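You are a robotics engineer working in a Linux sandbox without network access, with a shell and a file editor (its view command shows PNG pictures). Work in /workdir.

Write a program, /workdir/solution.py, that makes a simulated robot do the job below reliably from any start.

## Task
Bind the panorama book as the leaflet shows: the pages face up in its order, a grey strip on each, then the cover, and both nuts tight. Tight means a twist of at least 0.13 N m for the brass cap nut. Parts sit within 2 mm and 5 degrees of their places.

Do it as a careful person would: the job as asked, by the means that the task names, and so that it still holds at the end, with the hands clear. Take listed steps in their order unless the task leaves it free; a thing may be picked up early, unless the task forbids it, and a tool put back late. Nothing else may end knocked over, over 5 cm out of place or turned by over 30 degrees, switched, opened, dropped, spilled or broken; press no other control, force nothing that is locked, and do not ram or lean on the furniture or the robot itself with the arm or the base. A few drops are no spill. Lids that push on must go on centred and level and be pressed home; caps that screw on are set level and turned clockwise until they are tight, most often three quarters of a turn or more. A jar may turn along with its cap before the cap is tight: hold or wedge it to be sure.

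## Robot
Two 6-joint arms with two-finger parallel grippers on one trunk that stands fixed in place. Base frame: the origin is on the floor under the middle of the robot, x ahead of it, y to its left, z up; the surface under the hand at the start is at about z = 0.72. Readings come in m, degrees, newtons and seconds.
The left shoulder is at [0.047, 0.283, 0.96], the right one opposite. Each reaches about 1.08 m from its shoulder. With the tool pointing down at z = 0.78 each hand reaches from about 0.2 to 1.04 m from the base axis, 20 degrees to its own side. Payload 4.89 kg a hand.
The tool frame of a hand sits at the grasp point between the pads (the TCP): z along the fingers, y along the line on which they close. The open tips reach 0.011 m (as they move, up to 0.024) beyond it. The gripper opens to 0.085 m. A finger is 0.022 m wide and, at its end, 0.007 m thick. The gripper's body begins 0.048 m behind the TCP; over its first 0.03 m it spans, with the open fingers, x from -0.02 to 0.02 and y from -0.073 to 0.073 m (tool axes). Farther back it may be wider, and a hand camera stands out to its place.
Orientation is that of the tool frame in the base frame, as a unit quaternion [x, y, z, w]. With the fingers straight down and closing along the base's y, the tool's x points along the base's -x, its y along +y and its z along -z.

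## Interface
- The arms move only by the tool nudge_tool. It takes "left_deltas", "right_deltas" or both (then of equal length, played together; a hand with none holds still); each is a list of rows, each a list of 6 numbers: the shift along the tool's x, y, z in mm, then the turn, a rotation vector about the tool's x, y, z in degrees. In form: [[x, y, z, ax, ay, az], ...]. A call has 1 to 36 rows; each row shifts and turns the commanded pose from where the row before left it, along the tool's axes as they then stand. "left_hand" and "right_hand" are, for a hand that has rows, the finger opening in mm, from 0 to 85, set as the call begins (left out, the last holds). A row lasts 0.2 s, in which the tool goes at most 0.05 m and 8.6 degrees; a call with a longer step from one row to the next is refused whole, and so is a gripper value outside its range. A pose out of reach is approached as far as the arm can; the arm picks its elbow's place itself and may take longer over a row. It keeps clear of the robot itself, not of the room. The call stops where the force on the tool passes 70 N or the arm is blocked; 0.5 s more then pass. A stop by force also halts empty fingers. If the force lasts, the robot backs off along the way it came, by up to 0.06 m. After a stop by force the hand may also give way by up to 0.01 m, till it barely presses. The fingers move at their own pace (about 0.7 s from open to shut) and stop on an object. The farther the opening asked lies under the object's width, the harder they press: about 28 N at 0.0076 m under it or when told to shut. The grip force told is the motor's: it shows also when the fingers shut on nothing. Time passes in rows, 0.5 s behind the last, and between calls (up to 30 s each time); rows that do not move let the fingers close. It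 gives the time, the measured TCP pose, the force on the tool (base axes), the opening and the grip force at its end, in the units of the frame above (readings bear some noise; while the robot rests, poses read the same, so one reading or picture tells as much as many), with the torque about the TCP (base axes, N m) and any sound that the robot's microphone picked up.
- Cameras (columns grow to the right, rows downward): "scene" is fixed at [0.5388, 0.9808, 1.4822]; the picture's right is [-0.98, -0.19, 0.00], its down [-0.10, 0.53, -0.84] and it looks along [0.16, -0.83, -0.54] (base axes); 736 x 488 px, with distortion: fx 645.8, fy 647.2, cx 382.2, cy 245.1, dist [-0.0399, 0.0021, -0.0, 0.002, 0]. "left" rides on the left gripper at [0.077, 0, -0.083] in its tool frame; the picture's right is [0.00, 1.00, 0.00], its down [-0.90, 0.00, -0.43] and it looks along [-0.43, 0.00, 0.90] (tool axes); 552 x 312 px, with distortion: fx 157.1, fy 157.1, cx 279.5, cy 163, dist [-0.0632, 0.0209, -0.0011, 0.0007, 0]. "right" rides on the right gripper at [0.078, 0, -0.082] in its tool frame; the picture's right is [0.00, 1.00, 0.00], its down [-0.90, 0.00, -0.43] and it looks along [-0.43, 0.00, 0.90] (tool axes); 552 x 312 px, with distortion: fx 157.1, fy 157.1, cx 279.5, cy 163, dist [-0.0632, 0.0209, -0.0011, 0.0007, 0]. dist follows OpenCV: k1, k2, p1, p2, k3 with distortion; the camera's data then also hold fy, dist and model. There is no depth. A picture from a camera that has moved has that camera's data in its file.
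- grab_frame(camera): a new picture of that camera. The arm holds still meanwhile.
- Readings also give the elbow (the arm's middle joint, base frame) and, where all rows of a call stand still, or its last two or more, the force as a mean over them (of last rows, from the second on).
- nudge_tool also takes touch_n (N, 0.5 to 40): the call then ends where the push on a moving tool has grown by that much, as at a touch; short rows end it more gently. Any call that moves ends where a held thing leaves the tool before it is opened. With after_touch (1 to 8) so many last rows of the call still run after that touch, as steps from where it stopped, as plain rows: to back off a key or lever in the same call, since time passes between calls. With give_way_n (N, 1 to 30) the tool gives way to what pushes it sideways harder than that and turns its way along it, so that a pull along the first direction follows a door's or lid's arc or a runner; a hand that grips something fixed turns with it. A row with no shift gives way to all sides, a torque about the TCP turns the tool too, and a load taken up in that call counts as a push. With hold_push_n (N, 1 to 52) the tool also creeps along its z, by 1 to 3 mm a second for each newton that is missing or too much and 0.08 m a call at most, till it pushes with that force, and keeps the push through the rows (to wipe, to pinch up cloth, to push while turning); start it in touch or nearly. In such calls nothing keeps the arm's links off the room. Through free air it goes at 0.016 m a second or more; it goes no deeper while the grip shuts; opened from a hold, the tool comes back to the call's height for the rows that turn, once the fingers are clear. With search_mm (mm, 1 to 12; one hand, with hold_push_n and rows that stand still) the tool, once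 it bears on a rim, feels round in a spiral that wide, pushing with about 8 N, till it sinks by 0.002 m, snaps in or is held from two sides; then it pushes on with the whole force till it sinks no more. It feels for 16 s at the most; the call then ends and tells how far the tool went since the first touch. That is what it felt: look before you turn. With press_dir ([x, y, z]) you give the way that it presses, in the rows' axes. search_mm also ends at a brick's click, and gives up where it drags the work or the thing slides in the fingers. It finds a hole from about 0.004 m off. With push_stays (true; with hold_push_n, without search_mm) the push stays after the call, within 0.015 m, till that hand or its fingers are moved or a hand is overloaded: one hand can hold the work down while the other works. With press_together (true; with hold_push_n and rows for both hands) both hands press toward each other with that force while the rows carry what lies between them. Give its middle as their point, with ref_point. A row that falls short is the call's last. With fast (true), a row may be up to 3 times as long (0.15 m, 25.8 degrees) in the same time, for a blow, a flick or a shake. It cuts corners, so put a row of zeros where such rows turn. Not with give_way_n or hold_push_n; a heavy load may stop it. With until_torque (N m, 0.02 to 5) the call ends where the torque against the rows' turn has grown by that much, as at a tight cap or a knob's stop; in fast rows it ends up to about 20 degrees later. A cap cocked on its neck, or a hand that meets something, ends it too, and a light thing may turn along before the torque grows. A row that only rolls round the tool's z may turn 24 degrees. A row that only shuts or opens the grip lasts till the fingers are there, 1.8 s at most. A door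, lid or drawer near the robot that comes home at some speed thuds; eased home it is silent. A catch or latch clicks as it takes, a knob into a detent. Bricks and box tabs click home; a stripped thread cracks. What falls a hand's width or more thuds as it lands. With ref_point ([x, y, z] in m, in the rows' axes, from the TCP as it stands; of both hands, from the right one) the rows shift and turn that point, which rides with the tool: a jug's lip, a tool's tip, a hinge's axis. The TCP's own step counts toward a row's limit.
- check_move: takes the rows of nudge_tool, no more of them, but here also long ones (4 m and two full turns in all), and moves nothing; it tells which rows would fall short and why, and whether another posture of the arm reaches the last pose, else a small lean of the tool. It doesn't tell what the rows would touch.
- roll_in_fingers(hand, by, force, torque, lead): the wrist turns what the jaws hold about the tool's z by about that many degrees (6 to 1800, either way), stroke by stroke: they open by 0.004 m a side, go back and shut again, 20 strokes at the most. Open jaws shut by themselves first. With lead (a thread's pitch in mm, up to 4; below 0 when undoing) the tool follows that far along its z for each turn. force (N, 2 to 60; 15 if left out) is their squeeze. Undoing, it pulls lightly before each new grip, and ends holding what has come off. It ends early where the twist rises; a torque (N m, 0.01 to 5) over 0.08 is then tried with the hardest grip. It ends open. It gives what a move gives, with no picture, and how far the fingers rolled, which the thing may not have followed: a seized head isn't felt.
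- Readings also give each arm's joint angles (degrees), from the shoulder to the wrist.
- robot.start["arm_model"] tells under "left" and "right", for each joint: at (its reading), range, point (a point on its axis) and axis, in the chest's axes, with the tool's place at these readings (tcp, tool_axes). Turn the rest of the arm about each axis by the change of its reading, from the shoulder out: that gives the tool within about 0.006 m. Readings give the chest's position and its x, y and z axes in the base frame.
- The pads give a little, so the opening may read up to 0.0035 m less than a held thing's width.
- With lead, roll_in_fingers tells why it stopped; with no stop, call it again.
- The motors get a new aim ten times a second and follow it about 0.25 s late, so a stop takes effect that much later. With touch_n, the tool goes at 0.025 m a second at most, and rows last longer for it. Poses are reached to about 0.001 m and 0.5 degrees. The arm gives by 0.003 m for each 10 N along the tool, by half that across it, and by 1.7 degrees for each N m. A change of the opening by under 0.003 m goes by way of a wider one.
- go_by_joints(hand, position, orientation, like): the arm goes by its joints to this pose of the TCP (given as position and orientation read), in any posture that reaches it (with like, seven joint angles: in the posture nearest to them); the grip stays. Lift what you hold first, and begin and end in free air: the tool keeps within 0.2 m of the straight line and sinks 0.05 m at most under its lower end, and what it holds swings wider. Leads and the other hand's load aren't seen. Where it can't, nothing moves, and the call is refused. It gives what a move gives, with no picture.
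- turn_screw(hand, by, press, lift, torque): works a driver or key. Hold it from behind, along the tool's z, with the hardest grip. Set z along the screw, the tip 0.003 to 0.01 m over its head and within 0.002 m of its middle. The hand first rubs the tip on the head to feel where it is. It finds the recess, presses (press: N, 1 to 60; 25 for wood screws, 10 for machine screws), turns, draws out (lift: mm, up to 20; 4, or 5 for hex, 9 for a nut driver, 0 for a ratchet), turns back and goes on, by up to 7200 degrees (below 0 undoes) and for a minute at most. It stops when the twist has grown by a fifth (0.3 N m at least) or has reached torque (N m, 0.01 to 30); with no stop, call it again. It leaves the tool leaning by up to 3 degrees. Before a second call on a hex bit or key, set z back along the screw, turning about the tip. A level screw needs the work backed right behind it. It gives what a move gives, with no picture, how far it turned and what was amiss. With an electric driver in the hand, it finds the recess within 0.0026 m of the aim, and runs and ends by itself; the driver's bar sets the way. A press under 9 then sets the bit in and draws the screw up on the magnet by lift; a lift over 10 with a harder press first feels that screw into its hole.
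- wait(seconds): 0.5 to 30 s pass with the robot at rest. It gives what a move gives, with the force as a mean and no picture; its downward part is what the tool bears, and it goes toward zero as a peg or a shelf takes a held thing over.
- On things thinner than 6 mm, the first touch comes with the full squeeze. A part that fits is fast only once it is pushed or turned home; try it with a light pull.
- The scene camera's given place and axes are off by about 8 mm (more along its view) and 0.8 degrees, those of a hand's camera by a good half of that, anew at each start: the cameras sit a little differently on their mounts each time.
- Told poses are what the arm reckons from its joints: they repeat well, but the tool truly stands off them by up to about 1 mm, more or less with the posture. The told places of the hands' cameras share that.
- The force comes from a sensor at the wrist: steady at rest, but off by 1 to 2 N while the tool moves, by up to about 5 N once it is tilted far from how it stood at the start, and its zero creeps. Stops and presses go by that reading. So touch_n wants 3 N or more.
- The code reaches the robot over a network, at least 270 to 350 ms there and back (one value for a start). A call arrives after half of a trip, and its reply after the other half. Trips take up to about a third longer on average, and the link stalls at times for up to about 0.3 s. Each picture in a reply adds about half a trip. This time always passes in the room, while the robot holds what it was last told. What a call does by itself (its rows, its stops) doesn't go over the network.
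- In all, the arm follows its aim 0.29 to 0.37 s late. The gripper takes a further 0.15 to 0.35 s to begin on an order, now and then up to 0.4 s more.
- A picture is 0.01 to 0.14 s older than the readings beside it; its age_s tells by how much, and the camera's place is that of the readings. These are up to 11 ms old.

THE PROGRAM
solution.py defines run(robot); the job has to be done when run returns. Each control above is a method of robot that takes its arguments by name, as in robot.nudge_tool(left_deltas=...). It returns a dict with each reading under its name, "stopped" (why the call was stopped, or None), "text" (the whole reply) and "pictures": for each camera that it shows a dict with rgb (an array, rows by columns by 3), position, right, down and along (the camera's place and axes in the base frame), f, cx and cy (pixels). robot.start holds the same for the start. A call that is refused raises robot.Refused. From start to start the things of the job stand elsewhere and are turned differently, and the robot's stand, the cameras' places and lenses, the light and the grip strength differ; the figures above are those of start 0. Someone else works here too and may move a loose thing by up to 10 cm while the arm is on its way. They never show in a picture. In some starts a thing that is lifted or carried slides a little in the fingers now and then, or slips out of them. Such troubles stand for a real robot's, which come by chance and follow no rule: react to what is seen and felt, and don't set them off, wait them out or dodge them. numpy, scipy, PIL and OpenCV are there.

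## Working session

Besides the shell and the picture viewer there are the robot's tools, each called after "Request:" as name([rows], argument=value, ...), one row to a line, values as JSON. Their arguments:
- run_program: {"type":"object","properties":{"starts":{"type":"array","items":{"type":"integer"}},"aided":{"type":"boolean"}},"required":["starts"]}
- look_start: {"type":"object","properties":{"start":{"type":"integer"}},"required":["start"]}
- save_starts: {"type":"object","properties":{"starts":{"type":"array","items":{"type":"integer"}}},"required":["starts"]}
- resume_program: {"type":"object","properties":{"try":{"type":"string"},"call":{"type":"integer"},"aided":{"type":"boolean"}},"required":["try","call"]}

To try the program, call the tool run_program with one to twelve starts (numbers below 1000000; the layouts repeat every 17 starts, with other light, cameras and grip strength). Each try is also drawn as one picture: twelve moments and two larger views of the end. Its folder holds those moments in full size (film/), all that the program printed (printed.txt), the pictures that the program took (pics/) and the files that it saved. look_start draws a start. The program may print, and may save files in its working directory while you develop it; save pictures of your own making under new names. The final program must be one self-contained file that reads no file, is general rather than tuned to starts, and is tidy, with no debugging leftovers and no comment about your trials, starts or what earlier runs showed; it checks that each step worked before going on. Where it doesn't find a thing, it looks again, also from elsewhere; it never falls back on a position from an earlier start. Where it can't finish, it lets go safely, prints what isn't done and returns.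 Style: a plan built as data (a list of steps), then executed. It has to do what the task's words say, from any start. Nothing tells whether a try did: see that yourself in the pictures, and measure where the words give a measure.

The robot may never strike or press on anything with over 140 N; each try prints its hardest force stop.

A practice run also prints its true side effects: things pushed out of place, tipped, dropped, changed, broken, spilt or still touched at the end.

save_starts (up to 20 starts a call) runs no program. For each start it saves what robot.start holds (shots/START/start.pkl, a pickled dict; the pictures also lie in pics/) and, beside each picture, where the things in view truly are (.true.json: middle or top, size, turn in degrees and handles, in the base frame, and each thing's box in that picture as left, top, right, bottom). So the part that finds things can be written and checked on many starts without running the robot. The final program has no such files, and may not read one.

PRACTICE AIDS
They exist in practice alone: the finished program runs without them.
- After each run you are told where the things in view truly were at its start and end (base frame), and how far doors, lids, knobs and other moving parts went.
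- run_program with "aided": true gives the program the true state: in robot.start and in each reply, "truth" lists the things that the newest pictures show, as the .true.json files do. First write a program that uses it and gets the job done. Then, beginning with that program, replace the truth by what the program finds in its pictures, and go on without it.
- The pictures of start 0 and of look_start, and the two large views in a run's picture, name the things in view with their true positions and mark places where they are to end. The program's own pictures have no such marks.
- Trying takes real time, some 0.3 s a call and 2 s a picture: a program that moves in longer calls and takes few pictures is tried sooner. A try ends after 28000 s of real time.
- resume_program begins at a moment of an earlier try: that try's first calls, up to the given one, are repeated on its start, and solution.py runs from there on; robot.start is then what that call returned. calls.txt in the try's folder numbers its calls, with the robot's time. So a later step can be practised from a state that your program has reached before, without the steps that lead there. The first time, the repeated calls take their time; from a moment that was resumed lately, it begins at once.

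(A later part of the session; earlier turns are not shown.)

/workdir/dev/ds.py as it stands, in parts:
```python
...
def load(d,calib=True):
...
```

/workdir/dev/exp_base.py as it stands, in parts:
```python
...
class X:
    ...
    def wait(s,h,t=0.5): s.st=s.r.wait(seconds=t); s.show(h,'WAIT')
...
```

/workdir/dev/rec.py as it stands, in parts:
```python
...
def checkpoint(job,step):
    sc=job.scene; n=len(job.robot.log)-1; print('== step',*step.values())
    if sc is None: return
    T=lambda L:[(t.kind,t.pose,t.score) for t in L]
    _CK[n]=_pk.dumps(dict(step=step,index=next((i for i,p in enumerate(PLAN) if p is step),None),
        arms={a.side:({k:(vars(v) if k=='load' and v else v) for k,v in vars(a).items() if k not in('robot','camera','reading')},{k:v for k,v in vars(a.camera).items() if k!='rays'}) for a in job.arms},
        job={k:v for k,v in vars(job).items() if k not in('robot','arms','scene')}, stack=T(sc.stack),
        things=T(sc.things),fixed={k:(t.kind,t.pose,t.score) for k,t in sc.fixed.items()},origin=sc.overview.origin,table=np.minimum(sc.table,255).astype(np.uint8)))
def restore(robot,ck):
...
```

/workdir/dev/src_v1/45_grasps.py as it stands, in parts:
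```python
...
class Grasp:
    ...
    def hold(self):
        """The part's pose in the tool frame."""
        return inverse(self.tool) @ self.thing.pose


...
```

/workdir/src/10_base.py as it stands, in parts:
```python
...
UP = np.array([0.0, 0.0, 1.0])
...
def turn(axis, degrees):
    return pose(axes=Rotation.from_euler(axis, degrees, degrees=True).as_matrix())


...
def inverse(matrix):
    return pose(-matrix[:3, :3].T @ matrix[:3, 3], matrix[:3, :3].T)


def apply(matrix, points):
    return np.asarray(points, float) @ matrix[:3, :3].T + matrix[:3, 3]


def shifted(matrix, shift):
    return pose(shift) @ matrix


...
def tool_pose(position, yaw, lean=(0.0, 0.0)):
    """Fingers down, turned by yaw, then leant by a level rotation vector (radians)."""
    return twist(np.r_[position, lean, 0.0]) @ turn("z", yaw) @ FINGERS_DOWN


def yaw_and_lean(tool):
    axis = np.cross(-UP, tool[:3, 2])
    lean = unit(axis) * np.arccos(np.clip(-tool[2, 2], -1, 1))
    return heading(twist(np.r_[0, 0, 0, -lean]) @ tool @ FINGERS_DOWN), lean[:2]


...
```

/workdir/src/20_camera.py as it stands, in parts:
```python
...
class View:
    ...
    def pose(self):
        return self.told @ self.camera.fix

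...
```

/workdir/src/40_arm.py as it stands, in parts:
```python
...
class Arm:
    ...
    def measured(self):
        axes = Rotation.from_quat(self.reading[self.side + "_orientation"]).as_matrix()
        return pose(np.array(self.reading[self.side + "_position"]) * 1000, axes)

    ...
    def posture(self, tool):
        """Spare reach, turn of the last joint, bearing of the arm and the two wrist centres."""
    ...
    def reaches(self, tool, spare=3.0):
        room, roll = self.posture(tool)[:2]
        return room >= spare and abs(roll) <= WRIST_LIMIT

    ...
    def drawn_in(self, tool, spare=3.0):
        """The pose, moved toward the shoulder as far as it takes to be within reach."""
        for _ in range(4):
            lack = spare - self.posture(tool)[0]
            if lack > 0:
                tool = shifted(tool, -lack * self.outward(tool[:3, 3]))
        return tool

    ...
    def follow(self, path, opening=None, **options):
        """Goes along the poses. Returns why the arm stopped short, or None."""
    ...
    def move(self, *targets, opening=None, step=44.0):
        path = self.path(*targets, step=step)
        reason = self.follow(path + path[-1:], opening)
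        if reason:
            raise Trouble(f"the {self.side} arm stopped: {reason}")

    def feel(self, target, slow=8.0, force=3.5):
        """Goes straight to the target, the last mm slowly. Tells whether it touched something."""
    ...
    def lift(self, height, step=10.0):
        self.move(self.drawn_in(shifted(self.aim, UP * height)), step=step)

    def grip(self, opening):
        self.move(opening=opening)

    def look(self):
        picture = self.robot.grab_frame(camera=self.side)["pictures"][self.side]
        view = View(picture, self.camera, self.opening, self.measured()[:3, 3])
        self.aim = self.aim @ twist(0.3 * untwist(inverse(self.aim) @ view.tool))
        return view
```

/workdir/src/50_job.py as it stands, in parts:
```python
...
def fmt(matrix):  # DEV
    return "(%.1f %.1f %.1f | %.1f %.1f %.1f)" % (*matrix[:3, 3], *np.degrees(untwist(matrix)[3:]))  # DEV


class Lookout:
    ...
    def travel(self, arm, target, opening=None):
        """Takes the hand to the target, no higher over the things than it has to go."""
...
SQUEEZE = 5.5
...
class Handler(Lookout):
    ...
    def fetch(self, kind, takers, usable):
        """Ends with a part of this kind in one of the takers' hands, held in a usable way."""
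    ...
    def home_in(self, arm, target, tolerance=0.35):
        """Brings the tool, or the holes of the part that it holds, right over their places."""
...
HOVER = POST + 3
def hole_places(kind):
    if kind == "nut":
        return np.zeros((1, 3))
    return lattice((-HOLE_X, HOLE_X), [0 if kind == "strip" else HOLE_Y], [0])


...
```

```bash
cd /workdir; sed -n 1,330p src/50_job.py
```

```text
# ----------------------------------------------------------------------- moving about, looking

PARK = {"left": tool_pose((500, 600, 1020), 0), "right": tool_pose((500, -600, 1020), 0)}
# Where each camera looks down from to survey the table: x, y, yaw and outward lean.
SURVEY = {"right": ((600, -430, 0, 0), (740, -430, 0, 0), (840, -430, 0, 15), (830, -170, 0, 18),
                    (730, -170, 0, 0), (600, -170, 0, 0), (720, -290, 90, 0), (760, -160, -90, 0)),
          "left": ((600, 280, 0, 0), (740, 280, 0, 0), (840, 280, 0, 15), (810, 50, 0, 22),
                   (720, 50, 0, 0), (600, 50, 0, 0), (720, 40, 90, 0), (760, 220, -90, 0))}
# Each new survey is made from elsewhere: its shift in x and y, and its height.
SURVEY_SHIFTS = ((0, 0, 975), (-20, 60, 960), (10, -50, 990))
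WIDE = 85.0


def fmt(matrix):  # DEV
    return "(%.1f %.1f %.1f | %.1f %.1f %.1f)" % (*matrix[:3, 3], *np.degrees(untwist(matrix)[3:]))  # DEV


class Lookout:
    """Moves the two hands over the table and keeps the scene up to date."""

    def __init__(self, robot):
        self.robot = robot
        self.arms = [Arm(robot, side) for side in ("right", "left")]
        self.scene, self.books, self.surveys = None, {}, 0

    def relief(self, without=None):
        things = self.scene.things + self.scene.stack + list(self.scene.fixed.values()) if self.scene else []
        return Relief([thing for thing in things if thing is not without])

    def travel(self, arm, target, opening=None):
        """Takes the hand to the target, no higher over the things than it has to go."""
        for other in self.arms:
            if other is not arm:
                self.park(other)
        points = np.vstack([gripper_points(width) for width in (arm.opening, opening or arm.opening)]
                           + ([apply(arm.load.hold, arm.load.shape.sole)] if arm.load else []))
        relief = self.relief()
        for back, rise in itertools.product((0, 40, 120), range(0, 160, 10)):
            height = min(arm.aim[2, 3], target[2, 3]) + rise
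            first, second = (arm.drawn_in(shifted(end, (-back, 0, max(height - end[2, 3], 0)))) for end in (arm.aim, target))
            room = relief.room([first] + arm.between(first, second, 6.0, 3.0), points, 4)
            if room.min() > 12 or (len(room) < 6 and room.min() > max(2, min(room[0], room[-1]) - 1)):
                break
        arm.move(first, second, target, opening=opening, step=30.0 if arm.load else 44.0)

    def park(self, arm):
        if distance(arm.aim, PARK[arm.side]) > 20:
            arm.move(arm.drawn_in(shifted(arm.aim, (-20, 0, max(0, 900 - arm.aim[2, 3]))), 10), PARK[arm.side])

    def viewpoints(self, arm, centre, yaw):
        """Two poses from which the hand's camera sees a place well."""
        relief = self.relief()
        for back, lean, turned in itertools.product((0, 50, 120, 250), np.radians(range(0, 46, 5)), (0, 180)):
            outward = arm.outward(centre)
            frame = twist(np.r_[centre - back * outward, lean * np.cross(outward, UP)]) @ turn("z", yaw + turned)
            tools = [frame @ pose((52, y, 78)) @ FINGERS_DOWN for y in (-55, 55)]
            rooms = relief.room(tools, gripper_points(WIDE), 4)
            tools = [shifted(tool, UP * max(0, 14 - room)) for tool, room in zip(tools, rooms)]
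            if rooms.min() > -60 and all(arm.reaches(tool, 6) for tool in tools):
                return sorted(tools, key=lambda tool: distance(tool, arm.aim))
        raise Trouble("there is no place to look from")

    def look_from(self, arm, tools):
        views = []
        for tool in tools:
            self.travel(arm, tool, WIDE)
            views.append(arm.look())
        return views

    def inspect(self, arm, thing, yaw=None):
        yaw = yaw_and_lean(arm.aim)[0] if yaw is None else yaw
        views = self.look_from(arm, self.viewpoints(arm, thing.centre, yaw))
        self.scene.review(thing, views)
        print("inspect", arm.side[0], thing.kind, thing.centre.round(), "->", [(t.centre.round(1).tolist(), round(slope(t.pose)), round(t.score, 2)) for t in self.scene.things if t.closeups is views])  # DEV
        return views

    def sweep(self, arm):
        tools = []
        for x, y, yaw, lean in SURVEY[arm.side]:
            place = np.array([x, y, 0.0]) + SURVEY_SHIFTS[self.surveys % len(SURVEY_SHIFTS)]
            tool = tool_pose((0, 0, 0), yaw, np.radians(lean) * np.cross(arm.outward(place), UP)[:2])
            tools.append(arm.drawn_in(shifted(tool, place - (tool @ arm.camera.told)[:3, 3]), 8))
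        return self.look_from(arm, tools)

    def survey(self):
        """Looks over the whole table; the first time, it also calibrates the cameras and finds the book."""
        sweeps = [self.sweep(arm) for arm in self.arms]
        views = sum(sweeps, [])
        self.surveys += 1
        if not self.scene:
            for arm, own in zip(self.arms, sweeps):
                arm.camera.calibrate(own)
            scene = Scene(views)
            if "book" not in scene.fixed:
                raise Trouble("the book is not to be seen")
            self.scene = scene
        self.scene.update(views)
        print("survey", [(t.kind[:3], *t.centre[:2].round().astype(int).tolist(), round(t.score, 1)) for t in self.scene.things])  # DEV
        if not self.books:
            self.measure_book()

    def measure_book(self):
        """Measures the book with each arm that can work on it, from where it will do that."""
        for arm in self.arms[::-1]:
            book = self.scene.fixed["book"]
            tools = [book.pose @ turn("z", flip) @ pose((0, y, POST + 26)) @ FINGERS_DOWN for flip in (0, 180) for y in (-35, 35)]
            tools = [arm.drawn_in(tool, 6) for tool in tools]
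            if max(np.linalg.norm((tool - book.pose)[:2, 3]) for tool in tools) < 80:
                views = self.look_from(arm, tools)
                if self.scene.stack:
                    book = Thing("book", self.posts_in(views, book.pose), book.score)
                else:
                    book = measure(book, views, 0.5)
                self.scene.fixed["book"], self.books[arm.side] = book, book.pose
                print("book", arm.side, fmt(book.pose), "%.2f" % book.score, fmt(inverse(book.pose) @ self.posts_in(views, book.pose)))  # DEV
        if not self.books:
            raise Trouble("the book is out of reach")

    def posts_in(self, views, book):
        """The book's pose, going by what is left to be seen of its posts."""
        shape = copy.copy(SHAPES["book"])
        shape.set_edges(posts(self.scene.level))
        return fit_edges(shape, book, views, shape.play * SLIDING)


# ---------------------------------------------------------------------------- handling the parts

SQUEEZE = 5.5
# How far a held part may lie from where it is thought to be: if all went well, and if it slid.
HELD_PLAY = np.r_[2.0, 0.3, 0.7, np.radians((1.0, 0.5, 0.3))]
SLID_PLAY = np.r_[5.0, 0.4, 3.0, np.radians((3.0, 6.0, 0.4))]
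# What detours cost, on the scale of the grasps.
RELAY, DRAG, ASIDE, RETRY = 6.0, 11.0, 14.0, 4.0


@dataclass
class Load:
    """A held part: its pose in the tool frame as last seen, and as it was when it last moved there."""
    kind: str
    width: float
    hold: np.ndarray
    anchor: np.ndarray

    @property
    def shape(self):
        return SHAPES[self.kind]


@dataclass
class Move:
    """The next thing to do to a loose part: to take it by a grasp, or to drag it by a shift."""
    cost: float
    arm: Arm
    thing: Thing
    tool: np.ndarray
    grasp: Grasp = None
    shift: np.ndarray = None


class Handler(Lookout):
    """Gets parts into a hand, by way of moving them or others first if it has to."""

    def __init__(self, robot):
        super().__init__(robot)
        self.failures = []

    def fetch(self, kind, takers, usable):
        """Ends with a part of this kind in one of the takers' hands, held in a usable way."""
        surveyed = False
        for _ in range(14):
            move = self.next_move(kind, usable)
            if not surveyed and (not move or (move.cost > DRAG and len(self.scene.of_kind(kind)) < self.missing(kind))):
                self.survey()
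                surveyed = True
            elif not move:
                break
            elif not any(view.camera is move.arm.camera for view in move.thing.closeups):
                self.inspect(move.arm, move.thing, yaw_and_lean(move.tool)[0])
            elif not move.grasp:
                self.drag(move)
            else:
                self.pick(move.arm, move.grasp)
                if move.thing.kind == kind and usable(move.arm, move.arm.load, self.relief()):
                    return move.arm
                self.put_down(move.arm, takers if move.thing.kind == kind else self.arms)
        raise Trouble(f"found no {kind} part that can be taken")

    def missing(self, kind):
        return {"strip": len(PAGE_ORDER), "nut": 2}.get(kind, 1) - sum(thing.kind == kind for thing in self.scene.stack)

    def next_move(self, kind, usable):
        """The cheapest move toward taking such a part; what lies on the book goes first."""
        top = Thing("cover", shifted(self.scene.fixed["book"].pose, UP * (self.scene.level - COVER)))
        things = self.scene.lying_on(top) or self.scene.of_kind(kind)
        moves = [move for thing in things for move in self.moves(thing, usable if thing.kind == kind else None)]
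        print("  moves", [(m.thing.kind[:3], int(m.thing.centre[1]), m.arm.side[0], "g" if m.grasp else "d", round(m.cost, 1)) for m in sorted(moves, key=lambda m: m.cost)[:4]])  # DEV
        return min(moves, key=lambda move: move.cost, default=None)

    def moves(self, thing, usable, depth=0):
        """What can be done to take a thing, or to clear the way to it."""
        others = self.scene.lying_on(thing) if depth < 2 else []
        moves = [] if others else self.own_moves(thing, usable)
        if not others and not depth and all(move.cost > ASIDE for move in moves):
            zone = thing.shape.sole * (1, 1, 0)
            others = [other for other in self.scene.of_kind(*RISE)
                      if other is not thing and Relief([other]).room(thing.pose, zone, 12) < -1]
        return moves + [replace(move, cost=move.cost + ASIDE) for other in others for move in self.moves(other, None, depth + 1)]

    def own_moves(self, thing, usable):
        def retries(tool):
            return RETRY * sum(distance(tool, failed) < 12 for failed in self.failures)

        relief, whole = self.relief(thing), self.relief()
        options = grasps(thing, relief) + pinches(thing, relief)
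        options = sorted(((grasp.cost + retries(grasp.tool), grasp) for grasp in options), key=lambda pair: pair[0])
        moves = []
        for arm in self.arms:
            bias = (8 * max(0.0, 0.65 - thing.score) - 0.002 * arm.posture(tool_pose(thing.centre, 0))[0]
                    - 1.0 * any(view.camera is arm.camera for view in thing.closeups)
                    - 1.0 * any(lies_on(thing, other) for other in self.scene.of_kind(*RISE) if other is not thing))
            best = None
            for cost, grasp in options:
                if best and cost + bias >= best.cost:
                    break
                if arm.reaches(grasp.tool, 6):
                    direct = not usable or usable(arm, Load(thing.kind, grasp.width, grasp.hold, grasp.hold), whole)
                    if direct or not best:
                        best = Move(cost + bias + RELAY * (not direct), arm, thing, grasp.tool, grasp)
            if not best or best.cost > DRAG:
                moves += [replace(move, cost=move.cost + bias + retries(move.tool)) for move in self.drags(arm, thing, relief)]
            moves += [best] if best else []
        return moves

    def drags(self, arm, thing, relief):
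        """The shortest way, if there is one, to slide a part to where the fingers get round it."""
        shape = thing.shape
        flat = levelled(thing.pose, apply(thing.pose, shape.corners)[:, 2].min())
        if thing.kind == "nut" or abs(thing.pose[2, 0]) > 0.25:
            return []
        for length, angle in itertools.product((20, 35, 50, 70, 95, 120, 145), sorted(range(-180, 180, 15), key=lambda a: abs(abs(a) - 90))):
            shift = length * (flat @ turn("z", angle))[:3, 0]
            end = shifted(flat, shift)
            way = [shifted(flat, shift * share) for share in np.linspace(5 / length, 1, length // 5)]
            if (relief.room(way, shape.sole, 0).min() > -2.5 and relief.room(end, finger_zone(thing.kind), 2) > -2.5
                    and self.scene.inside_table(apply(end, shape.sole)[None]).mean() > 15
                    and any(other.posture(tool_pose(end[:3, 3] + UP * 25, 0))[0] > 10 for other in self.arms)):
                for lean, x, y, flip in itertools.product(np.radians(range(0, 41, 8)), (0, -15, 15, -30, 30), (0, -3, 3, -5, 5), (0, 180)):
                    point = apply(thing.pose, (x, y, shape.top))
                    tool = (tool_pose(point + UP * 11 * np.sin(lean), heading(flat) + flip, lean * np.cross(arm.outward(point), UP)[:2])
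                            @ pose((0, 0, -tip_reach(0))))
                    tools = [shifted(tool, shift * share) for share in np.linspace(0, 1, 8)]
                    if arm.reaches(tools[0], 6) and arm.reaches(tools[-1], 6) and relief.room(tools, gripper_points(0), 2).min() > 0.5:
                        return [Move(DRAG + length / 50 + lean, arm, thing, tool, shift=shift)]
        return []

    def drag(self, move):
        """Sets the shut fingers on a part and slides it along."""
        arm, thing = move.arm, move.thing
        print("drag", thing.kind, arm.side, fmt(thing.pose), move.shift.round(), fmt(inverse(thing.pose) @ move.tool @ FINGERS_DOWN))  # DEV
        self.failures.append(move.tool)
        self.travel(arm, arm.drawn_in(shifted(move.tool, UP * 25)), 0)
        self.home_in(arm, shifted(move.tool, UP * 12), 1.0)
        touched = arm.feel(shifted(arm.aim, -UP * 20), slow=14)
        print("  touch", touched, fmt(inverse(move.tool) @ arm.measured()))  # DEV
        if touched:
            down = arm.aim[:3, :3].T @ -UP
            arm.follow(arm.path(arm.aim, arm.aim, shifted(arm.aim, move.shift), step=2.5), hold_push_n=6, press_dir=down.tolist())
            arm.aim = arm.measured()
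            print("  dragged", fmt(inverse(move.tool) @ arm.measured()), arm.force.round(1), arm.reading["stopped"])  # DEV
            thing.pose = shifted(thing.pose, move.shift)
        arm.lift(25)
        self.forget_closeups()
        self.inspect(arm, thing)

    def forget_closeups(self):
        for thing in self.scene.things:
            thing.closeups = ()

    def home_in(self, arm, target, tolerance=0.35):
        """Brings the tool, or the holes of the part that it holds, right over their places."""
        for slack in np.linspace(0, 0.3, 8):
            view = arm.look()
            hold, points = np.eye(4), [(0, 0, tip_reach(arm.opening))]
            if arm.load:
                self.see_load(arm, view)
                hold, points = arm.load.hold, hole_places(arm.load.kind)
            errors = apply(view.tool @ hold, points) - apply(target, points)
            print("    home", errors.round(1).tolist())  # DEV
            if np.linalg.norm(errors[:, :2], axis=1).max() < tolerance + slack and np.abs(errors[:, 2]).max() < 1.2:
                break
            arm.move(target @ inverse(view.tool @ hold) @ arm.aim)

    def pick(self, arm, grasp):
        thing = grasp.thing
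        print("pick", thing.kind, arm.side, fmt(thing.pose), "%.2f" % thing.score, "cost %.1f w %.0f/%.0f" % (grasp.cost, grasp.width, grasp.opening), grasp.lands, fmt(inverse(grasp.hold) @ FINGERS_DOWN))  # DEV
        self.forget_closeups()
        self.travel(arm, arm.drawn_in(grasp.tool @ pose((0, 0, -25))), grasp.opening)
        views = self.scene.masked([arm.look()], thing)
        place = fit_edges(thing.shape, thing.pose, views, thing.shape.play * SLIDING)
        shown, score = rate(Thing(thing.kind, place), views)
        print("  last look", fmt(inverse(thing.pose) @ place), "%.2f %.2f" % (shown, score))  # DEV
        if distance(place, thing.pose) > 3 or (shown > 0.4 and score < 0.5 * min(thing.score, 1)):
            raise Trouble(f"the {thing.kind} part has moved")
        tool = place @ inverse(thing.pose) @ grasp.tool
        self.failures.append(tool)
        if grasp.opening - grasp.width < 5 or grasp.width == STRIP:
            self.home_in(arm, tool @ pose((0, 0, -18)), 0.5)
        else:
            arm.move(tool @ pose((0, 0, -18)))
        growth = tip_reach(grasp.width) - tip_reach(grasp.opening)
        goal = arm.aim @ pose((0, 0, 18))
        touched = arm.feel(goal @ pose((0, 0, growth + 2.5 if grasp.lands else 0)), slow=10)
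        print("  feel", touched, fmt(inverse(tool) @ arm.measured()), "growth %.1f" % growth)  # DEV
        if touched:
            goal = arm.measured() @ pose((0, 0, -growth - 0.1))
            arm.move(goal @ pose((0, 0, -2)))
            arm.aim = arm.measured()
            if (inverse(tool) @ goal)[2, 3] < -growth * (not grasp.lands) - 2.5:
                raise Trouble("the fingers came down on something")
        arm.move(goal)
        arm.grip(grasp.width - SQUEEZE)
        hold = shifted(grasp.hold, (inverse(arm.measured()) @ tool)[:3, 3] * (1, 0, 1))
        print("  grip %.1f" % arm.opening, arm.reading[arm.side + "_grip_force"], fmt(inverse(tool) @ arm.measured()), arm.force.round(1))  # DEV
        arm.load = Load(thing.kind, grasp.width, hold, hold)
        if not arm.holds:
            arm.load = None
            arm.grip(grasp.opening)
            raise Trouble(f"the fingers missed the {thing.kind} part")
```

```bash
cd /workdir; sed -n 331,530p src/50_job.py; cat dev/rec.py dev/mk.py dev/rl.py
```

```text
        self.scene.things.remove(thing)
        arm.lift(25, step=6.0)
        if grasp.width > STRIP:
            self.see_load(arm, arm.look())
        self.failures.pop()

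    def see_load(self, arm, view):
        """Measures how the part lies in the fingers."""
        load = arm.load
        if not arm.holds:
            raise Trouble(f"the {load.kind} part is not in the fingers")
        start = view.tool @ load.anchor
        play = load.shape.play > 0
        place = fit_edges(load.shape, start, [view], HELD_PLAY * play, (2.5, 2))
        slid = settle(Thing(load.kind, start), [view], SLID_PLAY * play).pose
        slid = fit_edges(load.shape, slid, [view], SLID_PLAY * play)
        met = [edges_met(load.shape, p, view) for p in (place, slid)]  # DEV
        print("    held", fmt(inverse(start) @ place), fmt(inverse(start) @ slid), "met %.0f %.0f" % tuple(met), "%.2f" % rate(Thing(load.kind, place), [view])[1])  # DEV
        if edges_met(load.shape, slid, view) > edges_met(load.shape, place, view) + 3:
            place, load.anchor = slid, inverse(view.tool) @ slid
        load.hold = inverse(view.tool) @ place

    def free_places(self, kind):
        """Level poses in which a part can lie by itself, each with a cost."""
        yaws = range(0, 360, 30)
        places = [(3.0, pose((x, y, TABLE)) @ turn("z", yaw)) for x, y, yaw in lattice(range(620, 921, 15), range(-390, 391, 15), yaws)]
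        for rest, flip in itertools.product(self.scene.of_kind(*RESTS), (0, 180)):
            places += [(2.0, rest.pose @ pose((x, y, BOARD)) @ turn("z", flip + 90)) for x, y in lattice(range(-30, 31, 10), range(-40, 41, 20))]
            if kind != "nut":
                places += [(0.0, rest.pose @ pose((0, y, RAIL)) @ turn("z", flip)) for y in range(-75, 76, 10)]
        poses = np.array([place for _, place in places])
        points = np.vstack([SHAPES[kind].sole, finger_zone(kind)])
        free = (self.relief().room(poses, points, 5) > -0.5) & (np.abs(poses[:, 1, 3]) < 400)
        return [places[k] for k in np.flatnonzero(free)
                if self.scene.inside_table(apply(poses[k], SHAPES[kind].corners)[None]).min() > 8]

    def put_down(self, arm, takers):
        """Lays the held part where it is easy to take again for one of these arms."""
        load, relief = arm.load, self.relief()
        roll = np.degrees(np.arctan2(load.hold[2, 1], -load.hold[2, 2]))
        tilt = turn("x", np.clip(roll, -25, 25) - roll)
        points = np.vstack([apply(load.hold, load.shape.corners), gripper_points(load.width + 10, load.width)])
        for _, place in sorted(self.free_places(load.kind), key=lambda pair: pair[0] + distance(pair[1], arm.aim) / 100):
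            tool = shifted(place @ tilt, UP * -apply(tilt, load.shape.corners)[:, 2].min()) @ inverse(load.hold)
            raised = max(0.0, -relief.room(tool, points, 2))
            if (raised < 6 and arm.reaches(shifted(tool, UP * 20), 6) and arm.reaches(tool, 6)
                    and any(taker.posture(tool_pose(place[:3, 3] + UP * 25, 0))[0] > 25 for taker in takers)):
                break
        else:
            raise Trouble(f"there is no room to lay the {load.kind} part down")
        print("put down", load.kind, fmt(place), "roll %.0f raised %.1f" % (roll, raised))  # DEV
        self.travel(arm, shifted(tool, UP * (raised + 15)))
        if load.width > STRIP:
            self.see_load(arm, arm.look())
        if arm.feel(shifted(arm.aim, -UP * 14.5), slow=10):
            arm.lift(1.5)
        self.let_go(arm, place)

    def let_go(self, arm, place):
        """Opens the fingers and lifts them off a part that is to come to lie in this pose."""
        thing = Thing(arm.load.kind, place, 0.7)
        self.scene.things.append(thing)
        width, arm.load = arm.load.width, None
        arm.grip(width + 9)
        arm.lift(30)
        return thing

    def recover(self):
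        """Frees the hands after a mishap, and looks for a part that has fallen."""
        for arm in self.arms:
            if arm.aim[2, 3] < TABLE + 130:
                arm.follow(arm.path(arm.drawn_in(shifted(arm.aim, UP * 30)), step=6.0))
            if arm.holds:
                self.put_down(arm, self.arms)
            elif arm.load:
                thing = Thing(arm.load.kind, levelled(arm.aim @ arm.load.hold, TABLE))
                thing.pose = shifted(thing.pose, -UP * self.relief().room(thing.pose, thing.shape.sole, 0))
                arm.load = None
                self.scene.things.append(thing)
                self.inspect(arm, thing)


# ----------------------------------------------------------------------------------- binding

HOVER = POST + 3


def hole_places(kind):
    if kind == "nut":
        return np.zeros((1, 3))
    return lattice((-HOLE_X, HOLE_X), [0 if kind == "strip" else HOLE_Y], [0])


def seats(book, kind, height):
    """The poses in which a flat part fits on the posts, with its underside this far over the back cover."""
    if kind == "strip":
        return [book @ pose((0, HOLE_Y, height)) @ turn("z", flip) for flip in (0, 180)]
    return [book @ pose((0, 0, height))]


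class Binder(Handler):
    """The steps of the plan."""

    def way_in(self, arm, load, relief):
        """For a part held like this: its pose over the posts, and how far it can be lowered from there."""
        ways = []
        for seat in seats(self.books[arm.side], load.kind, HOVER) if arm.side in self.books else ():
            tool = seat @ inverse(load.hold)
            if tool[2, 2] < -0.6 and abs(tool[2, 1]) < 0.2 and arm.reaches(tool, 6):
                drop = min(relief.room(tool, gripper_points(load.width + 9, load.width), 2), HOVER - self.scene.level) - 0.7
                if drop > max(8, HOVER - self.scene.level - 12) and arm.reaches(shifted(tool, -UP * drop), 6):
                    ways.append((-arm.posture(tool)[0], len(ways), seat, drop))
        return min(ways)[2:] if ways else None

    def thread(self, part):
        if self.bind_seated(part):
            return
        arm = self.fetch(part, [arm for arm in self.arms if arm.side in self.books], self.way_in)
        hover = self.lower_on_posts(arm)
        views = self.inspect(arm, self.let_go(arm, shifted(hover, UP * (self.scene.level - HOVER))))
        if not self.bind_seated(part):
            raise Trouble(f"the {part} part does not lie flat on the posts")
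        print("  posts", fmt(inverse(self.books[arm.side]) @ self.posts_in(views, self.books[arm.side])))  # DEV

    def lower_on_posts(self, arm):
        for _ in range(4):
            way = self.way_in(arm, arm.load, self.relief())
            if not way:
                break
            hover, drop = way
            self.travel(arm, arm.drawn_in(shifted(hover, UP * 6) @ inverse(arm.load.hold)))
            self.home_in(arm, hover)
            touched = arm.feel(shifted(arm.aim, -UP * 8), slow=9)
            view = arm.look()
            self.see_load(arm, view)
            holes = hole_places(arm.load.kind)
            sunk = apply(view.tool @ arm.load.hold, holes) - apply(hover, holes)
            print("  down", touched, sunk.round(1).tolist(), arm.force.round(1))  # DEV
            if sunk[:, 2].max() < -5.5 and np.abs(sunk[:, :2]).max() < 2.5:
                touched = arm.feel(shifted(arm.aim, -UP * max(1.0, drop + sunk[:, 2].mean())), slow=10)
                print("  seated", touched, "%.1f" % drop, fmt(inverse(hover) @ arm.measured() @ arm.load.hold), arm.force.round(1))  # DEV
                return hover
            arm.lift(6 - sunk[:, 2].min(), step=3.0)
        self.put_down(arm, self.arms)
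        self.measure_book()
        raise Trouble("the holes did not take the posts")

    def bind_seated(self, kind):
        """Counts a part as bound if close views show it lying in its place on the posts."""
        for thing in self.scene.of_kind(kind):
            for seat in seats(self.scene.fixed["book"].pose, kind, self.scene.level):
                errors = np.abs(apply(thing.pose, hole_places(kind)) - apply(seat, hole_places(kind))).max(0)
                if errors[0] < 20: print("  seat", errors.round(1), fmt(inverse(seat) @ thing.pose))  # DEV
                if thing.closeups and np.all(errors < (2.5, 2.5, 3.0)):
                    self.scene.things.remove(thing)
                    self.scene.stack.append(Thing(kind, seat, thing.score))
                    return True
        return False

    def screw(self, post):
        raise SystemExit

    def withdraw(self):
        for arm in self.arms:
            self.park(arm)


ATTEMPTS = 8


def attempt(job, step):
    """Tries a step till it works. Returns the last trouble if it never does."""
    action, last = getattr(job, step["do"]), None
    for _ in range(ATTEMPTS):
        try:
            if last:
                job.recover()
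            return action(**{name: value for name, value in step.items() if name != "do"})
        except (Trouble, job.robot.Refused) as trouble:
            print("TROUBLE", trouble)  # DEV
            last = trouble
    return last


def execute(job, steps):
    for index, step in enumerate(steps):
        checkpoint(job, step)  # DEV
        trouble = attempt(job, step)
        if trouble:
            attempt(job, {"do": "recover"})
            attempt(job, {"do": "withdraw"})
            print(f"Stopped: {trouble}. Not done:", "; ".join(" ".join(map(str, left.values())) for left in steps[index:]))
            return
    print("The book is bound.")


def run(robot):
    execute(Binder(robot), PLAN)

# ---- DEV ----
import pickle as _pk, time as _tm, sys as _sys, traceback as _tb
np.set_printoptions(precision=2,suppress=True,linewidth=200,legacy='1.25')
class Rec:
    def __init__(s,r):
        s._r=r; s.start=r.start; s.Refused=r.Refused; s.log=[('start',{},s._strip(r.start),'')]; s.tag=''; s.truth={}; s._note(r.start)
    def _note(s,r):
        for t in r.get('truth') or []: s.truth[(t['name'],tuple(t['centre']))]=t
    def _strip(s,r):
        r=dict(r); r['pictures']={c:{k:v for k,v in p.items() if k!='rgb'} for c,p in (r.get('pictures') or {}).items()}; return r
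    def __getattr__(s,n):
        f=getattr(s._r,n)
        def g(**k):
            r=f(**k); s._note(r); s.log.append((n,k,s._strip(r),s.tag)); return r
        return g
_CK={}
def checkpoint(job,step):
    sc=job.scene; n=len(job.robot.log)-1; print('== step',*step.values())
    if sc is None: return
    T=lambda L:[(t.kind,t.pose,t.score) for t in L]
    _CK[n]=_pk.dumps(dict(step=step,index=next((i for i,p in enumerate(PLAN) if p is step),None),
        arms={a.side:({k:(vars(v) if k=='load' and v else v) for k,v in vars(a).items() if k not in('robot','camera','reading')},{k:v for k,v in vars(a.camera).items() if k!='rays'}) for a in job.arms},
        job={k:v for k,v in vars(job).items() if k not in('robot','arms','scene')}, stack=T(sc.stack),
        things=T(sc.things),fixed={k:(t.kind,t.pose,t.score) for k,t in sc.fixed.items()},origin=sc.overview.origin,table=np.minimum(sc.table,255).astype(np.uint8)))
def restore(robot,ck):
    job=Binder.__new__(Binder); job.robot=robot; job.failures=[]; job.surveys=1; vars(job).update({k:v for k,v in ck['job'].items() if k!='level'}); job.arms=[]
    for side,(av,cv) in ck['arms'].items():
        a=Arm.__new__(Arm); a.load=None; vars(a).update(av); a.robot=robot; a.reading=robot.start
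        if a.load: a.load=Load(**a.load)
        a.camera=Camera(dict(position=(0,0,0),right=(1,0,0),down=(0,1,0),along=(0,0,1),f=cv['focal'][0],fy=cv['focal'][1],cx=cv['centre'][0],cy=cv['centre'][1],dist=cv['dist'],rgb=np.zeros(cv['shape'])),np.eye(4)); vars(a.camera).update(cv); job.arms.append(a)
    sc=job.scene=Scene.__new__(Scene); sc.stack=[Thing(*t) for t in ck['stack']]; sc.things=[Thing(*t) for t in ck['things']]; sc.fixed={k:Thing(*t) for k,t in ck['fixed'].items()}
    sc.overview=Chart.__new__(Chart); sc.overview.origin=ck['origin']; sc.table=ck['table'].astype(np.float32)
    return job
_run=run
def run(robot):
    rec=Rec(robot); out=_sys.stdout; f=open('out.txt','w'); t0=_tm.time(); c0=_tm.process_time()
    class W:
        def write(s,t): f.write(t if t=='\n' or t==' ' or not s.nl else '[%d] '%(len(rec.log)-1)+t); s.nl=t.endswith('\n')
        def flush(s): pass
        nl=True
    _sys.stdout=W()
    try: _run(rec)
    except SystemExit: pass
    except Exception: f.write(_tb.format_exc())
    finally:
        _sys.stdout=out; f.close(); _pk.dump(rec.log,open('rec.pkl','wb')); _pk.dump(_CK,open('ck.pkl','wb'))
        print(open('out.txt').read()[-150:],'real %.0f cpu %.0f'%(_tm.time()-t0,_tm.process_time()-c0))
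"""mk.py [run call] [extra.py]: builds solution.py; with run+call it resumes from that checkpoint."""
import sys,glob,pickle,base64,zlib
a=sys.argv[1:]; s=''.join(open(f).read() for f in sorted(glob.glob('/workdir/src/*.py')))
extra=[x for x in a if x.endswith('.py')]; a=[x for x in a if not x.endswith('.py')]
if a==['final']:
    s=''.join(l for l in s.splitlines(True) if not l.rstrip().endswith('# DEV'))
    while '\n\n\n\n' in s: s=s.replace('\n\n\n\n','\n\n\n')
else:
    if a:
        C=pickle.load(open(sorted(glob.glob('/workdir/runs/'+a[0]+'*'))[0]+'/ck.pkl','rb'))
        s+='\nimport base64,zlib,pickle\nCK=pickle.loads(zlib.decompress(base64.b64decode(%r)))\n'%base64.b64encode(zlib.compress(C[int(a[1])]))
        s+='def run(robot):\n    execute(restore(robot,CK),PLAN[CK["index"]:])\n'
    for x in extra: s+=open('/workdir/dev/'+x).read()
    s+=open('/workdir/dev/rec.py').read()
open('/workdir/solution.py','w').write(s); compile(s,'solution.py','exec')
from ds import *
def runlog(d):
    d=d if d.startswith('/') else sorted(glob.glob('/workdir/runs/'+d+'*'))[0]
    L=pickle.load(open(d+'/rec.pkl','rb')); fs=sorted(f for f in glob.glob(d+'/pics/*.png') if not os.path.basename(f).startswith('000_'))
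    idx=[n for n,l in enumerate(L) if l[0]=='grab_frame']
    if len(fs)>len(idx): fs=fs[len(L[0][2]['pictures']):]
    return d,L,dict(zip(idx,fs))
def show(d,calls,crop=(130,430,20,312),k=2,n=3,name='a'):
    d,L,P=runlog(d); I=[]
    for c in calls:
        c=max(i for i in P if i<=c); im=cv2.resize(rd(P[c])[crop[2]:crop[3],crop[0]:crop[1]],None,fx=k,fy=k,interpolation=cv2.INTER_CUBIC)
        im=(255*(im/255.)**0.75).astype(np.uint8); cv2.putText(im,str(c),(4,18),0,0.6,(0,255,255),2); I.append(im)
    save(name,grid(I,n))
def calls(d,a,b):
    d,L,P=runlog(d)
    for n in range(a,min(b+1,len(L))):
        name,k,r,_=L[n]
        if name=='grab_frame': print(n,'look',k['camera']); continue
        h=k.get('hand') or ('left' if 'left_deltas' in k else 'right'); D=np.array(k.get(h+'_deltas',[[0]*6]))
        print(n,name[:5],h[0],len(D),D.sum(0).round(1),{a:b for a,b in k.items() if 'deltas' not in a},'t%.1f'%r['t'],(np.array(r[h+'_position'])*1000).round(1),'w%.1f g%.0f'%(r[h+'_gripper_width']*1000,r[h+'_grip_force']),r[h+'_wrist_force'],(r['stopped'] or '')[:60])
if __name__=='__main__':
    if sys.argv[1]=='show': show(sys.argv[2],list(map(int,sys.argv[3:])))
    if sys.argv[1]=='full': show(sys.argv[2],list(map(int,sys.argv[3:])),(0,552,0,312),1.4,2)
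    if sys.argv[1]=='truth':
        d,L,P=runlog(sys.argv[2])
        for c in map(int,sys.argv[3:]):
            c=max(i for i in P if i<=c); print(c,[(k[:5],*(x.round().astype(int).tolist()),round(t['yaw']),round(t['tilt'])) for k,x,t in truth_of(L[c][2].get('truth') or []) if k not in RESTS+('leaflet',)])
    if sys.argv[1]=='calls': calls(sys.argv[2],int(sys.argv[3]),int(sys.argv[4]))
def ckload(d,call=None):
    C=pickle.load(open(d+'/ck.pkl','rb')); n=max([k for k in C if call is None or k<=call] or [min(C)]); return n,pickle.loads(C[n])
_ns={}; exec(open('/workdir/dev/rec.py').read().split('_CK={}')[1].split('_run=run')[0],globals())
class FakeRobot: pass
def jobat(d,call=None):
    d,L,P=runlog(d); n,ck=ckload(d,call); r=FakeRobot(); r.start=L[0][2]; job=restore(r,ck); cams={a.side:a.camera for a in job.arms}
    def view(c):
        h=L[c][1]['camera']; p=dict(L[c][2]['pictures'][h]); p['rgb']=rd(P[c]); last=next(L[i][2] for i in range(c,-1,-1) if 'left_position' in L[i][2])
        v=View(p,cams[h],last[h+'_gripper_width']*1000,meas(last,h)[:3,3]); v.call=c; v.side=h; return v
    return job,view,L,P
```

```bash
cd /workdir; cat dev/e2.py; ls runs | tail -20; cat dev/ds.py | head -60; cat dev/t12.py
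```

```text
def run(robot):
    job=restore(robot,CK); arm=job.arms[1]; job.arms[0].aim=job.arms[0].measured(); arm.aim=arm.measured()
    job.scene.things=[t for t in job.scene.things if t.kind!='nut' or (t.pose[2,3]<724 and t.pose[0,3]<900)]
    arm,load,width=job.pick('nut'); h=arm.side
    seat=job.books[h]@pose((-45,20,POST+3)); print(fmt(seat),fmt(load.pose))
    tool=tool_pose((0,0,0),-60); tool=shifted(tool,seat[:3,3]-(tool@load.pose)[:3,3])
    job.travel(arm,shifted(tool,UP*6),load=load); load=job.in_hand(arm,load)
    tool=shifted(tool,seat[:3,3]-(tool@load.pose)[:3,3]); arm.move(tool)
    v=arm.look(); print('hover',fmt(inverse(tool)@v.tool))
    checkpoint(job,dict(load=load.pose,tool=tool))
    t=arm.feel(shifted(tool,-UP*12),slow=13); print(t,fmt(inverse(tool)@arm.measured()),arm.force); arm.look()
    for i in range(6):
        r=arm.reading=robot.nudge_tool(**{h+'_deltas':[[0,0,0,0,0,10.]]*3+[[0.]*6]*0,'hold_push_n':5})
        print(i,fmt(inverse(tool)@arm.measured()),r[h+'_wrist_force'],r[h+'_ft_torque'],r['stopped'],r['text'].split('chest axes')[1][70:300])
    arm.look()
    for i in range(3):
        r=arm.reading=robot.roll_in_fingers(hand=h,by=360,force=15,torque=0.2,lead=1.0)
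        print(i,fmt(inverse(tool)@arm.measured()),r[h+'_wrist_force'],r[h+'_ft_torque'],r['stopped'],r['t'],r['text'].split('chest axes')[1][55:500]); arm.look()
    arm.aim=arm.measured(); arm.move(shifted(arm.aim,UP*40),opening=50); arm.look()
007_start21
007_start23
007_start24
007_start25
008_start26
008_start27
008_start28
008_start29
008_start30
008_start31
008_start32
008_start33
009_start2
010_start2
011_start2
012_start2
013_start11
013_start2
013_start3
013_start6
import pickle,glob,os,time,sys,numpy as np
for _f in sorted(glob.glob('/workdir/src/*.py')): exec(compile(open(_f).read(),_f,'exec'))
np.set_printoptions(precision=2,suppress=True,linewidth=190)
def rundir(s): return sorted(glob.glob('/workdir/runs/00[678]_start%d'%(s+17)))[0]
def meas(r,h): return pose(np.array(r[h+'_position'])*1000,Rotation.from_quat(r[h+'_orientation']).as_matrix())
def rd(p): return cv2.imread(p)[:,:,::-1].copy()
def load(d,calib=True):
    if isinstance(d,int): d=rundir(d)
    L=pickle.load(open(d+'/rec.pkl','rb')); s=L[0][2]; cams={}; V={'left':[],'right':[]}; last=s; T={}
    for h in V: s['pictures'][h]['rgb']=rd(d+'/pics/000_%s.png'%h); cams[h]=Camera(s['pictures'][h],meas(s,h))
    fs=sorted(f for f in glob.glob(d+'/pics/*.png') if not os.path.basename(f).startswith('000_')); i=0
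    for n,(name,k,r,tag) in enumerate(L):
        for t in r.get('truth') or []: T[(t['name'],tuple(t['centre']))]=t
        if name=='grab_frame':
            h=k['camera']; p=r['pictures'][h]; p['rgb']=rd(fs[i]); assert h in fs[i]; i+=1
            v=View(p,cams[h],last[h+'_gripper_width']*1000,meas(last,h)[:3,3]); v.tag=tag; v.call=n; v.side=h; v.last=last; V[h].append(v)
        elif 'left_position' in r: last=r
    c='/workdir/dev/cache/cal_'+os.path.basename(d)+'.pkl'
    if calib:
        if os.path.exists(c):
            for h,(a,b) in pickle.load(open(c,'rb')).items(): cams[h].fix,cams[h].told=a,b
            for h in V:
                for v in V[h]: v.clear=cams[h].clear_of_gripper(v.opening)
                if V[h]: cams[h].tone=table_tone([v for v in V[h] if v.tag=='survey'])
        else:
            for h in V:
                if V[h]: cams[h].calibrate([v for v in V[h] if v.tag=='survey'])
            pickle.dump({h:(cams[h].fix,cams[h].told) for h in V},open(c,'wb'))
    return V,cams,list(T.values()),s
def save(name,img): cv2.imwrite('/workdir/v/'+name+'.png',np.clip(img,0,255).astype(np.uint8)[:,:,::-1])
def grid(I,n):
    I=list(I)+[np.zeros_like(I[0])]*(-len(I)%n)
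    return np.vstack([np.hstack(I[i:i+n]) for i in range(0,len(I),n)])

PAL=np.array([(120,70,40),(230,190,130),(255,255,255),(110,130,150),(255,110,140),(255,0,0),(255,255,0),(0,200,0),(0,80,255),(160,0,255)],float)
def paint(v): return np.einsum('khw,kc->hwc',v.layers.reshape(-1,312,552)[:len(PAL)]/255,PAL)*(0.4+0.6*v.clear[...,None])

def overlay(v,things,k=2):
    im=cv2.resize(v.rgb,None,fx=k,fy=k,interpolation=cv2.INTER_CUBIC).clip(0,255).astype(np.uint8).copy()
    for t in things:
        P=t.shape.outline(t.pose,v)[0]; Q=apply(t.pose,P); px=v.project(Q); ok=apply(inverse(v.pose),Q)[:,2]>30
        for p in px[ok]: cv2.circle(im,tuple(((p+0.5)*k*16-8).astype(int)),12,(0,255,255) if t.kind!='strip' else (0,255,0),-1,cv2.LINE_AA,4)
    return im
def truth_of(T):
    o=[]
    for t in T:
        n=t['name']; k=n.split()[0] if 'album page' in n else 'strip' if 'spacer' in n else 'cover' if 'front' in n else 'book' if 'back' in n else 'nut' if 'nut' in n else ('short rest' if 'strip' in n else 'rest') if 'rest' in n else 'leaflet' if 'leaflet' in n else None
        if k: o.append((k,np.array(t['centre'])*1000,t))
    return o
from ds import *
def compare(s,things,T,tol=4):
    tr=truth_of(T); used=set(); msg=[]
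    for k,c,t in tr:
        if k=='leaflet': c=apply(pose(c)@turn('z',t['yaw']),(0,-96,-133))
        cand=[x for x in things if x.kind.split()[-1]==k.split()[-1] and id(x) not in used]
        ctr=lambda x:x.centre if k not in HIDING else x.pose[:3,3]+(0,0,17*(k=='book'))
        x=min(cand,key=lambda x:np.linalg.norm(ctr(x)-c),default=None)
        if x is None or np.linalg.norm(ctr(x)-c)>50: msg.append('MISS %s %s'%(k,c[:2])); continue
        used.add(id(x)); e=ctr(x)-c; dy=wrap(heading(x.pose)-t['yaw']); tl=min(t['tilt'],180-t['tilt'])
        if x.shape.half_turn: dy=wrap(2*dy)/2
        if k=='nut': dy=0
        if k=='leaflet': e=e*(0.4,0.2,0)
        if np.linalg.norm(e)>tol or abs(dy)>4 or abs(slope(x.pose)-tl)>9 or x.kind!=k: msg.append('%s%s e%s dy%.0f t%d/%.0f s%.2f'%(x.kind,c[:2],e.round(),dy,tl,slope(x.pose),x.score))
    msg+=['EXTRA %s %s %.2f'%(x.kind,x.centre.round(),x.score) for x in things if id(x) not in used]
    return msg
if __name__=='__main__':
  OUT={}
  for s in map(int,sys.argv[1:]) if sys.argv[1:] else range(17):
    V,cams,T,_=load(s); sv=[v for h in V for v in V[h] if v.tag=='survey']; t0=time.time()
    sc=Scene(sv); t1=time.time(); sc.update(sv)
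    print(s,'%.1f %.1f'%(t1-t0,time.time()-t1),'; '.join(compare(s,sc.things+list(sc.fixed.values()),T)))
    pickle.dump(([(t.kind,t.pose,t.score) for t in sc.things+list(sc.fixed.values())],None),open('cache/scene%d.pkl'%s,'wb'))
```

```bash
cd /workdir; d=$(ls -d runs/012* | head -1); cut -c1-260 $d/out.txt | tail -50; ls $d
```

```text
[5] pick nut left (861.3 131.6 720.0 | 0.00 0.00 0.00) 0.99 cost 0.0 bite 8.5 w 18 False (-0.0 0.0 27.2 | 0.00 -0.00 0.00)
[7]   last look (-0.1 0.0 0.0 | 0.00 0.00 0.00) [1.   0.98]
[9]   feel False (-0.4 0.3 -0.5 | -0.00 -0.11 -0.11) [-0.4  0.2 -0.3] growth 0.6
[11]   grip 17.6 18.5 (-0.4 0.3 -0.5 | -0.00 -0.11 -0.11) [-0.5  0.1 -0.1]
[12]   lifted 17.6 18.8
[13]   in hand 0.95 (-0.6 0.4 0.0 | 0.00 0.00 0.00) y 0.17 yaw -0.11
[13] (859.7 44.6 782.9 | -0.00 -0.00 -90.10) (1.0 0.2 27.7 | 0.18 -179.89 0.00)
[15]   in hand 1.00 (-0.6 0.5 0.0 | 0.00 0.00 0.00) y 0.67 yaw -0.11
[17] hover (0.3 0.1 -0.0 | 0.16 0.08 0.15)
[17] == step {'load': array([[-1.  , -0.  , -0.  ,  1.58],
       [-0.  ,  1.  , -0.  ,  0.67],
       [ 0.  ,  0.  , -1.  , 27.7 ],
       [ 0.  ,  0.  ,  0.  ,  1.  ]]), 'tool': array([[ -0.5 ,   0.87,   0.  , 859.95],
       [  0.87,   0.5 ,  -0.  ,  42.88],
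       [ -0.  ,   0.  ,  -1.  , 810.6 ],
       [  0.  ,   0.  ,   0.  ,   1.  ]])}
[18] True (0.6 1.1 5.0 | -0.06 -0.10 0.10) [-1.5  2.7 -0.4]
[20] 0 (0.4 1.3 5.3 | -0.14 0.22 29.92) [-2.8, 3.3, 5.7] [0.07, 0.09, 0.02] None 
[21] 1 (0.6 1.2 5.4 | -0.31 0.18 59.74) [-2.3, 3.6, 5.8] [0.03, 0.12, 0.01] None 
[22] 2 (0.4 1.5 5.5 | -0.16 0.24 89.84) [-2.5, 3.7, 3.7] [0.04, 0.01, 0.02] None 
[23] 3 (0.8 1.3 5.6 | -0.29 0.33 119.77) [-2.5, 3.8, 4.1] [-0.04, 0.04, 0.01] None 
[24] 4 (0.7 1.3 5.7 | -0.16 0.59 131.71) [-2.0, 6.3, 4.2] [0.03, 0.0, 0.01] None 
[25] 5 (0.7 1.3 5.7 | -0.16 0.59 131.71) [-1.9, 6.3, 4.6] [0.03, 0.02, 0.02] None 
[27] 0 (1.5 1.6 6.6 | 0.36 -1.03 -48.18) [-0.2, 0.7, 0.0] [-0.1, -0.03, 0.0] None 747.4 ingers rolled: 360.0
strokes: 4
[29] 1 (2.0 1.7 6.2 | 0.92 -1.48 -48.05) [-0.2, -0.2, -0.1] [0.02, -0.05, -0.01] None 778.0 ingers rolled: 360.0
strokes: 4
[31] 2 (2.1 1.0 4.1 | 0.87 -1.32 -47.82) [-0.4, 0.4, 0.3] [-0.06, -0.06, 0.0] None 831.0 ingers rolled: 360.0
strokes: 7
calls.txt
ck.pkl
film
film.png
out.txt
pics
printed.txt
rec.pkl
solution.py
```

```bash
cd /workdir; cat > dev/e3.py <<'EOF'

def run(robot):
    job=restore(robot,CK)
    for a in job.arms: a.aim=a.measured()
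    post=0
    def way(arm,load,relief):
        if arm.side not in job.books or load.hold[2,2]>-0.999: return None
        p=apply(job.books[arm.side],hole_places('cover')[post]+UP*HOVER)
        tool=tool_pose(p,0); tool=tool@turn('z',arm.posture(tool)[1]-160)
        tool=shifted(tool,p-(tool@load.hold)[:3,3])
        return tool if arm.reaches(tool,6) and arm.reaches(shifted(tool,-UP*10),6) else None
    arm=job.fetch('nut',job.arms,way); h=arm.side
    tool=way(arm,arm.load,None); hold=arm.load.hold
    job.travel(arm,arm.drawn_in(shifted(tool,UP*6)))
    job.home_in(arm,tool@hold)
    tool=way(arm,arm.load,None); ref=tool
    checkpoint(job,dict(tool=tool))
    t=arm.feel(shifted(arm.aim,-UP*12),slow=13); print(t,fmt(inverse(ref)@arm.measured()),arm.force); arm.look()
    def show(tag):
        r=arm.reading; print(tag,(arm.measured()-ref)[:3,3].round(1),'roll %.0f'%arm.posture(arm.measured())[1],'lean',np.degrees(yaw_and_lean(arm.measured())[1]).round(1),'w%.1f g%.0f'%(arm.opening,r[h+'_grip_force']),r[h+'_wrist_force'],r[h+'_ft_torque'],r['stopped'],r.get('sound'))
    axis=arm.aim@arm.load.hold
    for stroke in range(7):
        for part in range(3):
            c=pose(axis[:3,3]); path=[c@turn('z',-8*i)@inverse(c)@arm.aim for i in range(14)]
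            why=arm.follow(path,hold_push_n=4,until_torque=0.2); show('%d.%d'%(stroke,part))
            arm.aim=shifted(arm.aim,UP*(arm.measured()-arm.aim)[2,3])
            if why: break
        if why: break
        arm.grip(27); show(' open'); 
        p=apply(job.books[h],hole_places('cover')[post]); tool=tool_pose(np.r_[p[:2],arm.aim[2,3]],0); tool=tool@turn('z',arm.posture(tool)[1]-160)
        arm.move(tool); axis=tool; v=arm.look()
        print([(t['name'],t['centre'],t['yaw'],t['tilt']) for t in robot.log[-1][2].get('truth',[]) if 'nut' in t['name']])
        checkpoint(job,dict(tool=tool))
        arm.grip(18-SQUEEZE); show(' shut')
    arm.reading=robot.wait(seconds=0.5); show('wait'); print(arm.reading['text'][-400:])
    arm.grip(27); arm.lift(30); arm.look()
EOF
python3 dev/mk.py 013_start2 378 e3.py
```

```text
(no output)
```

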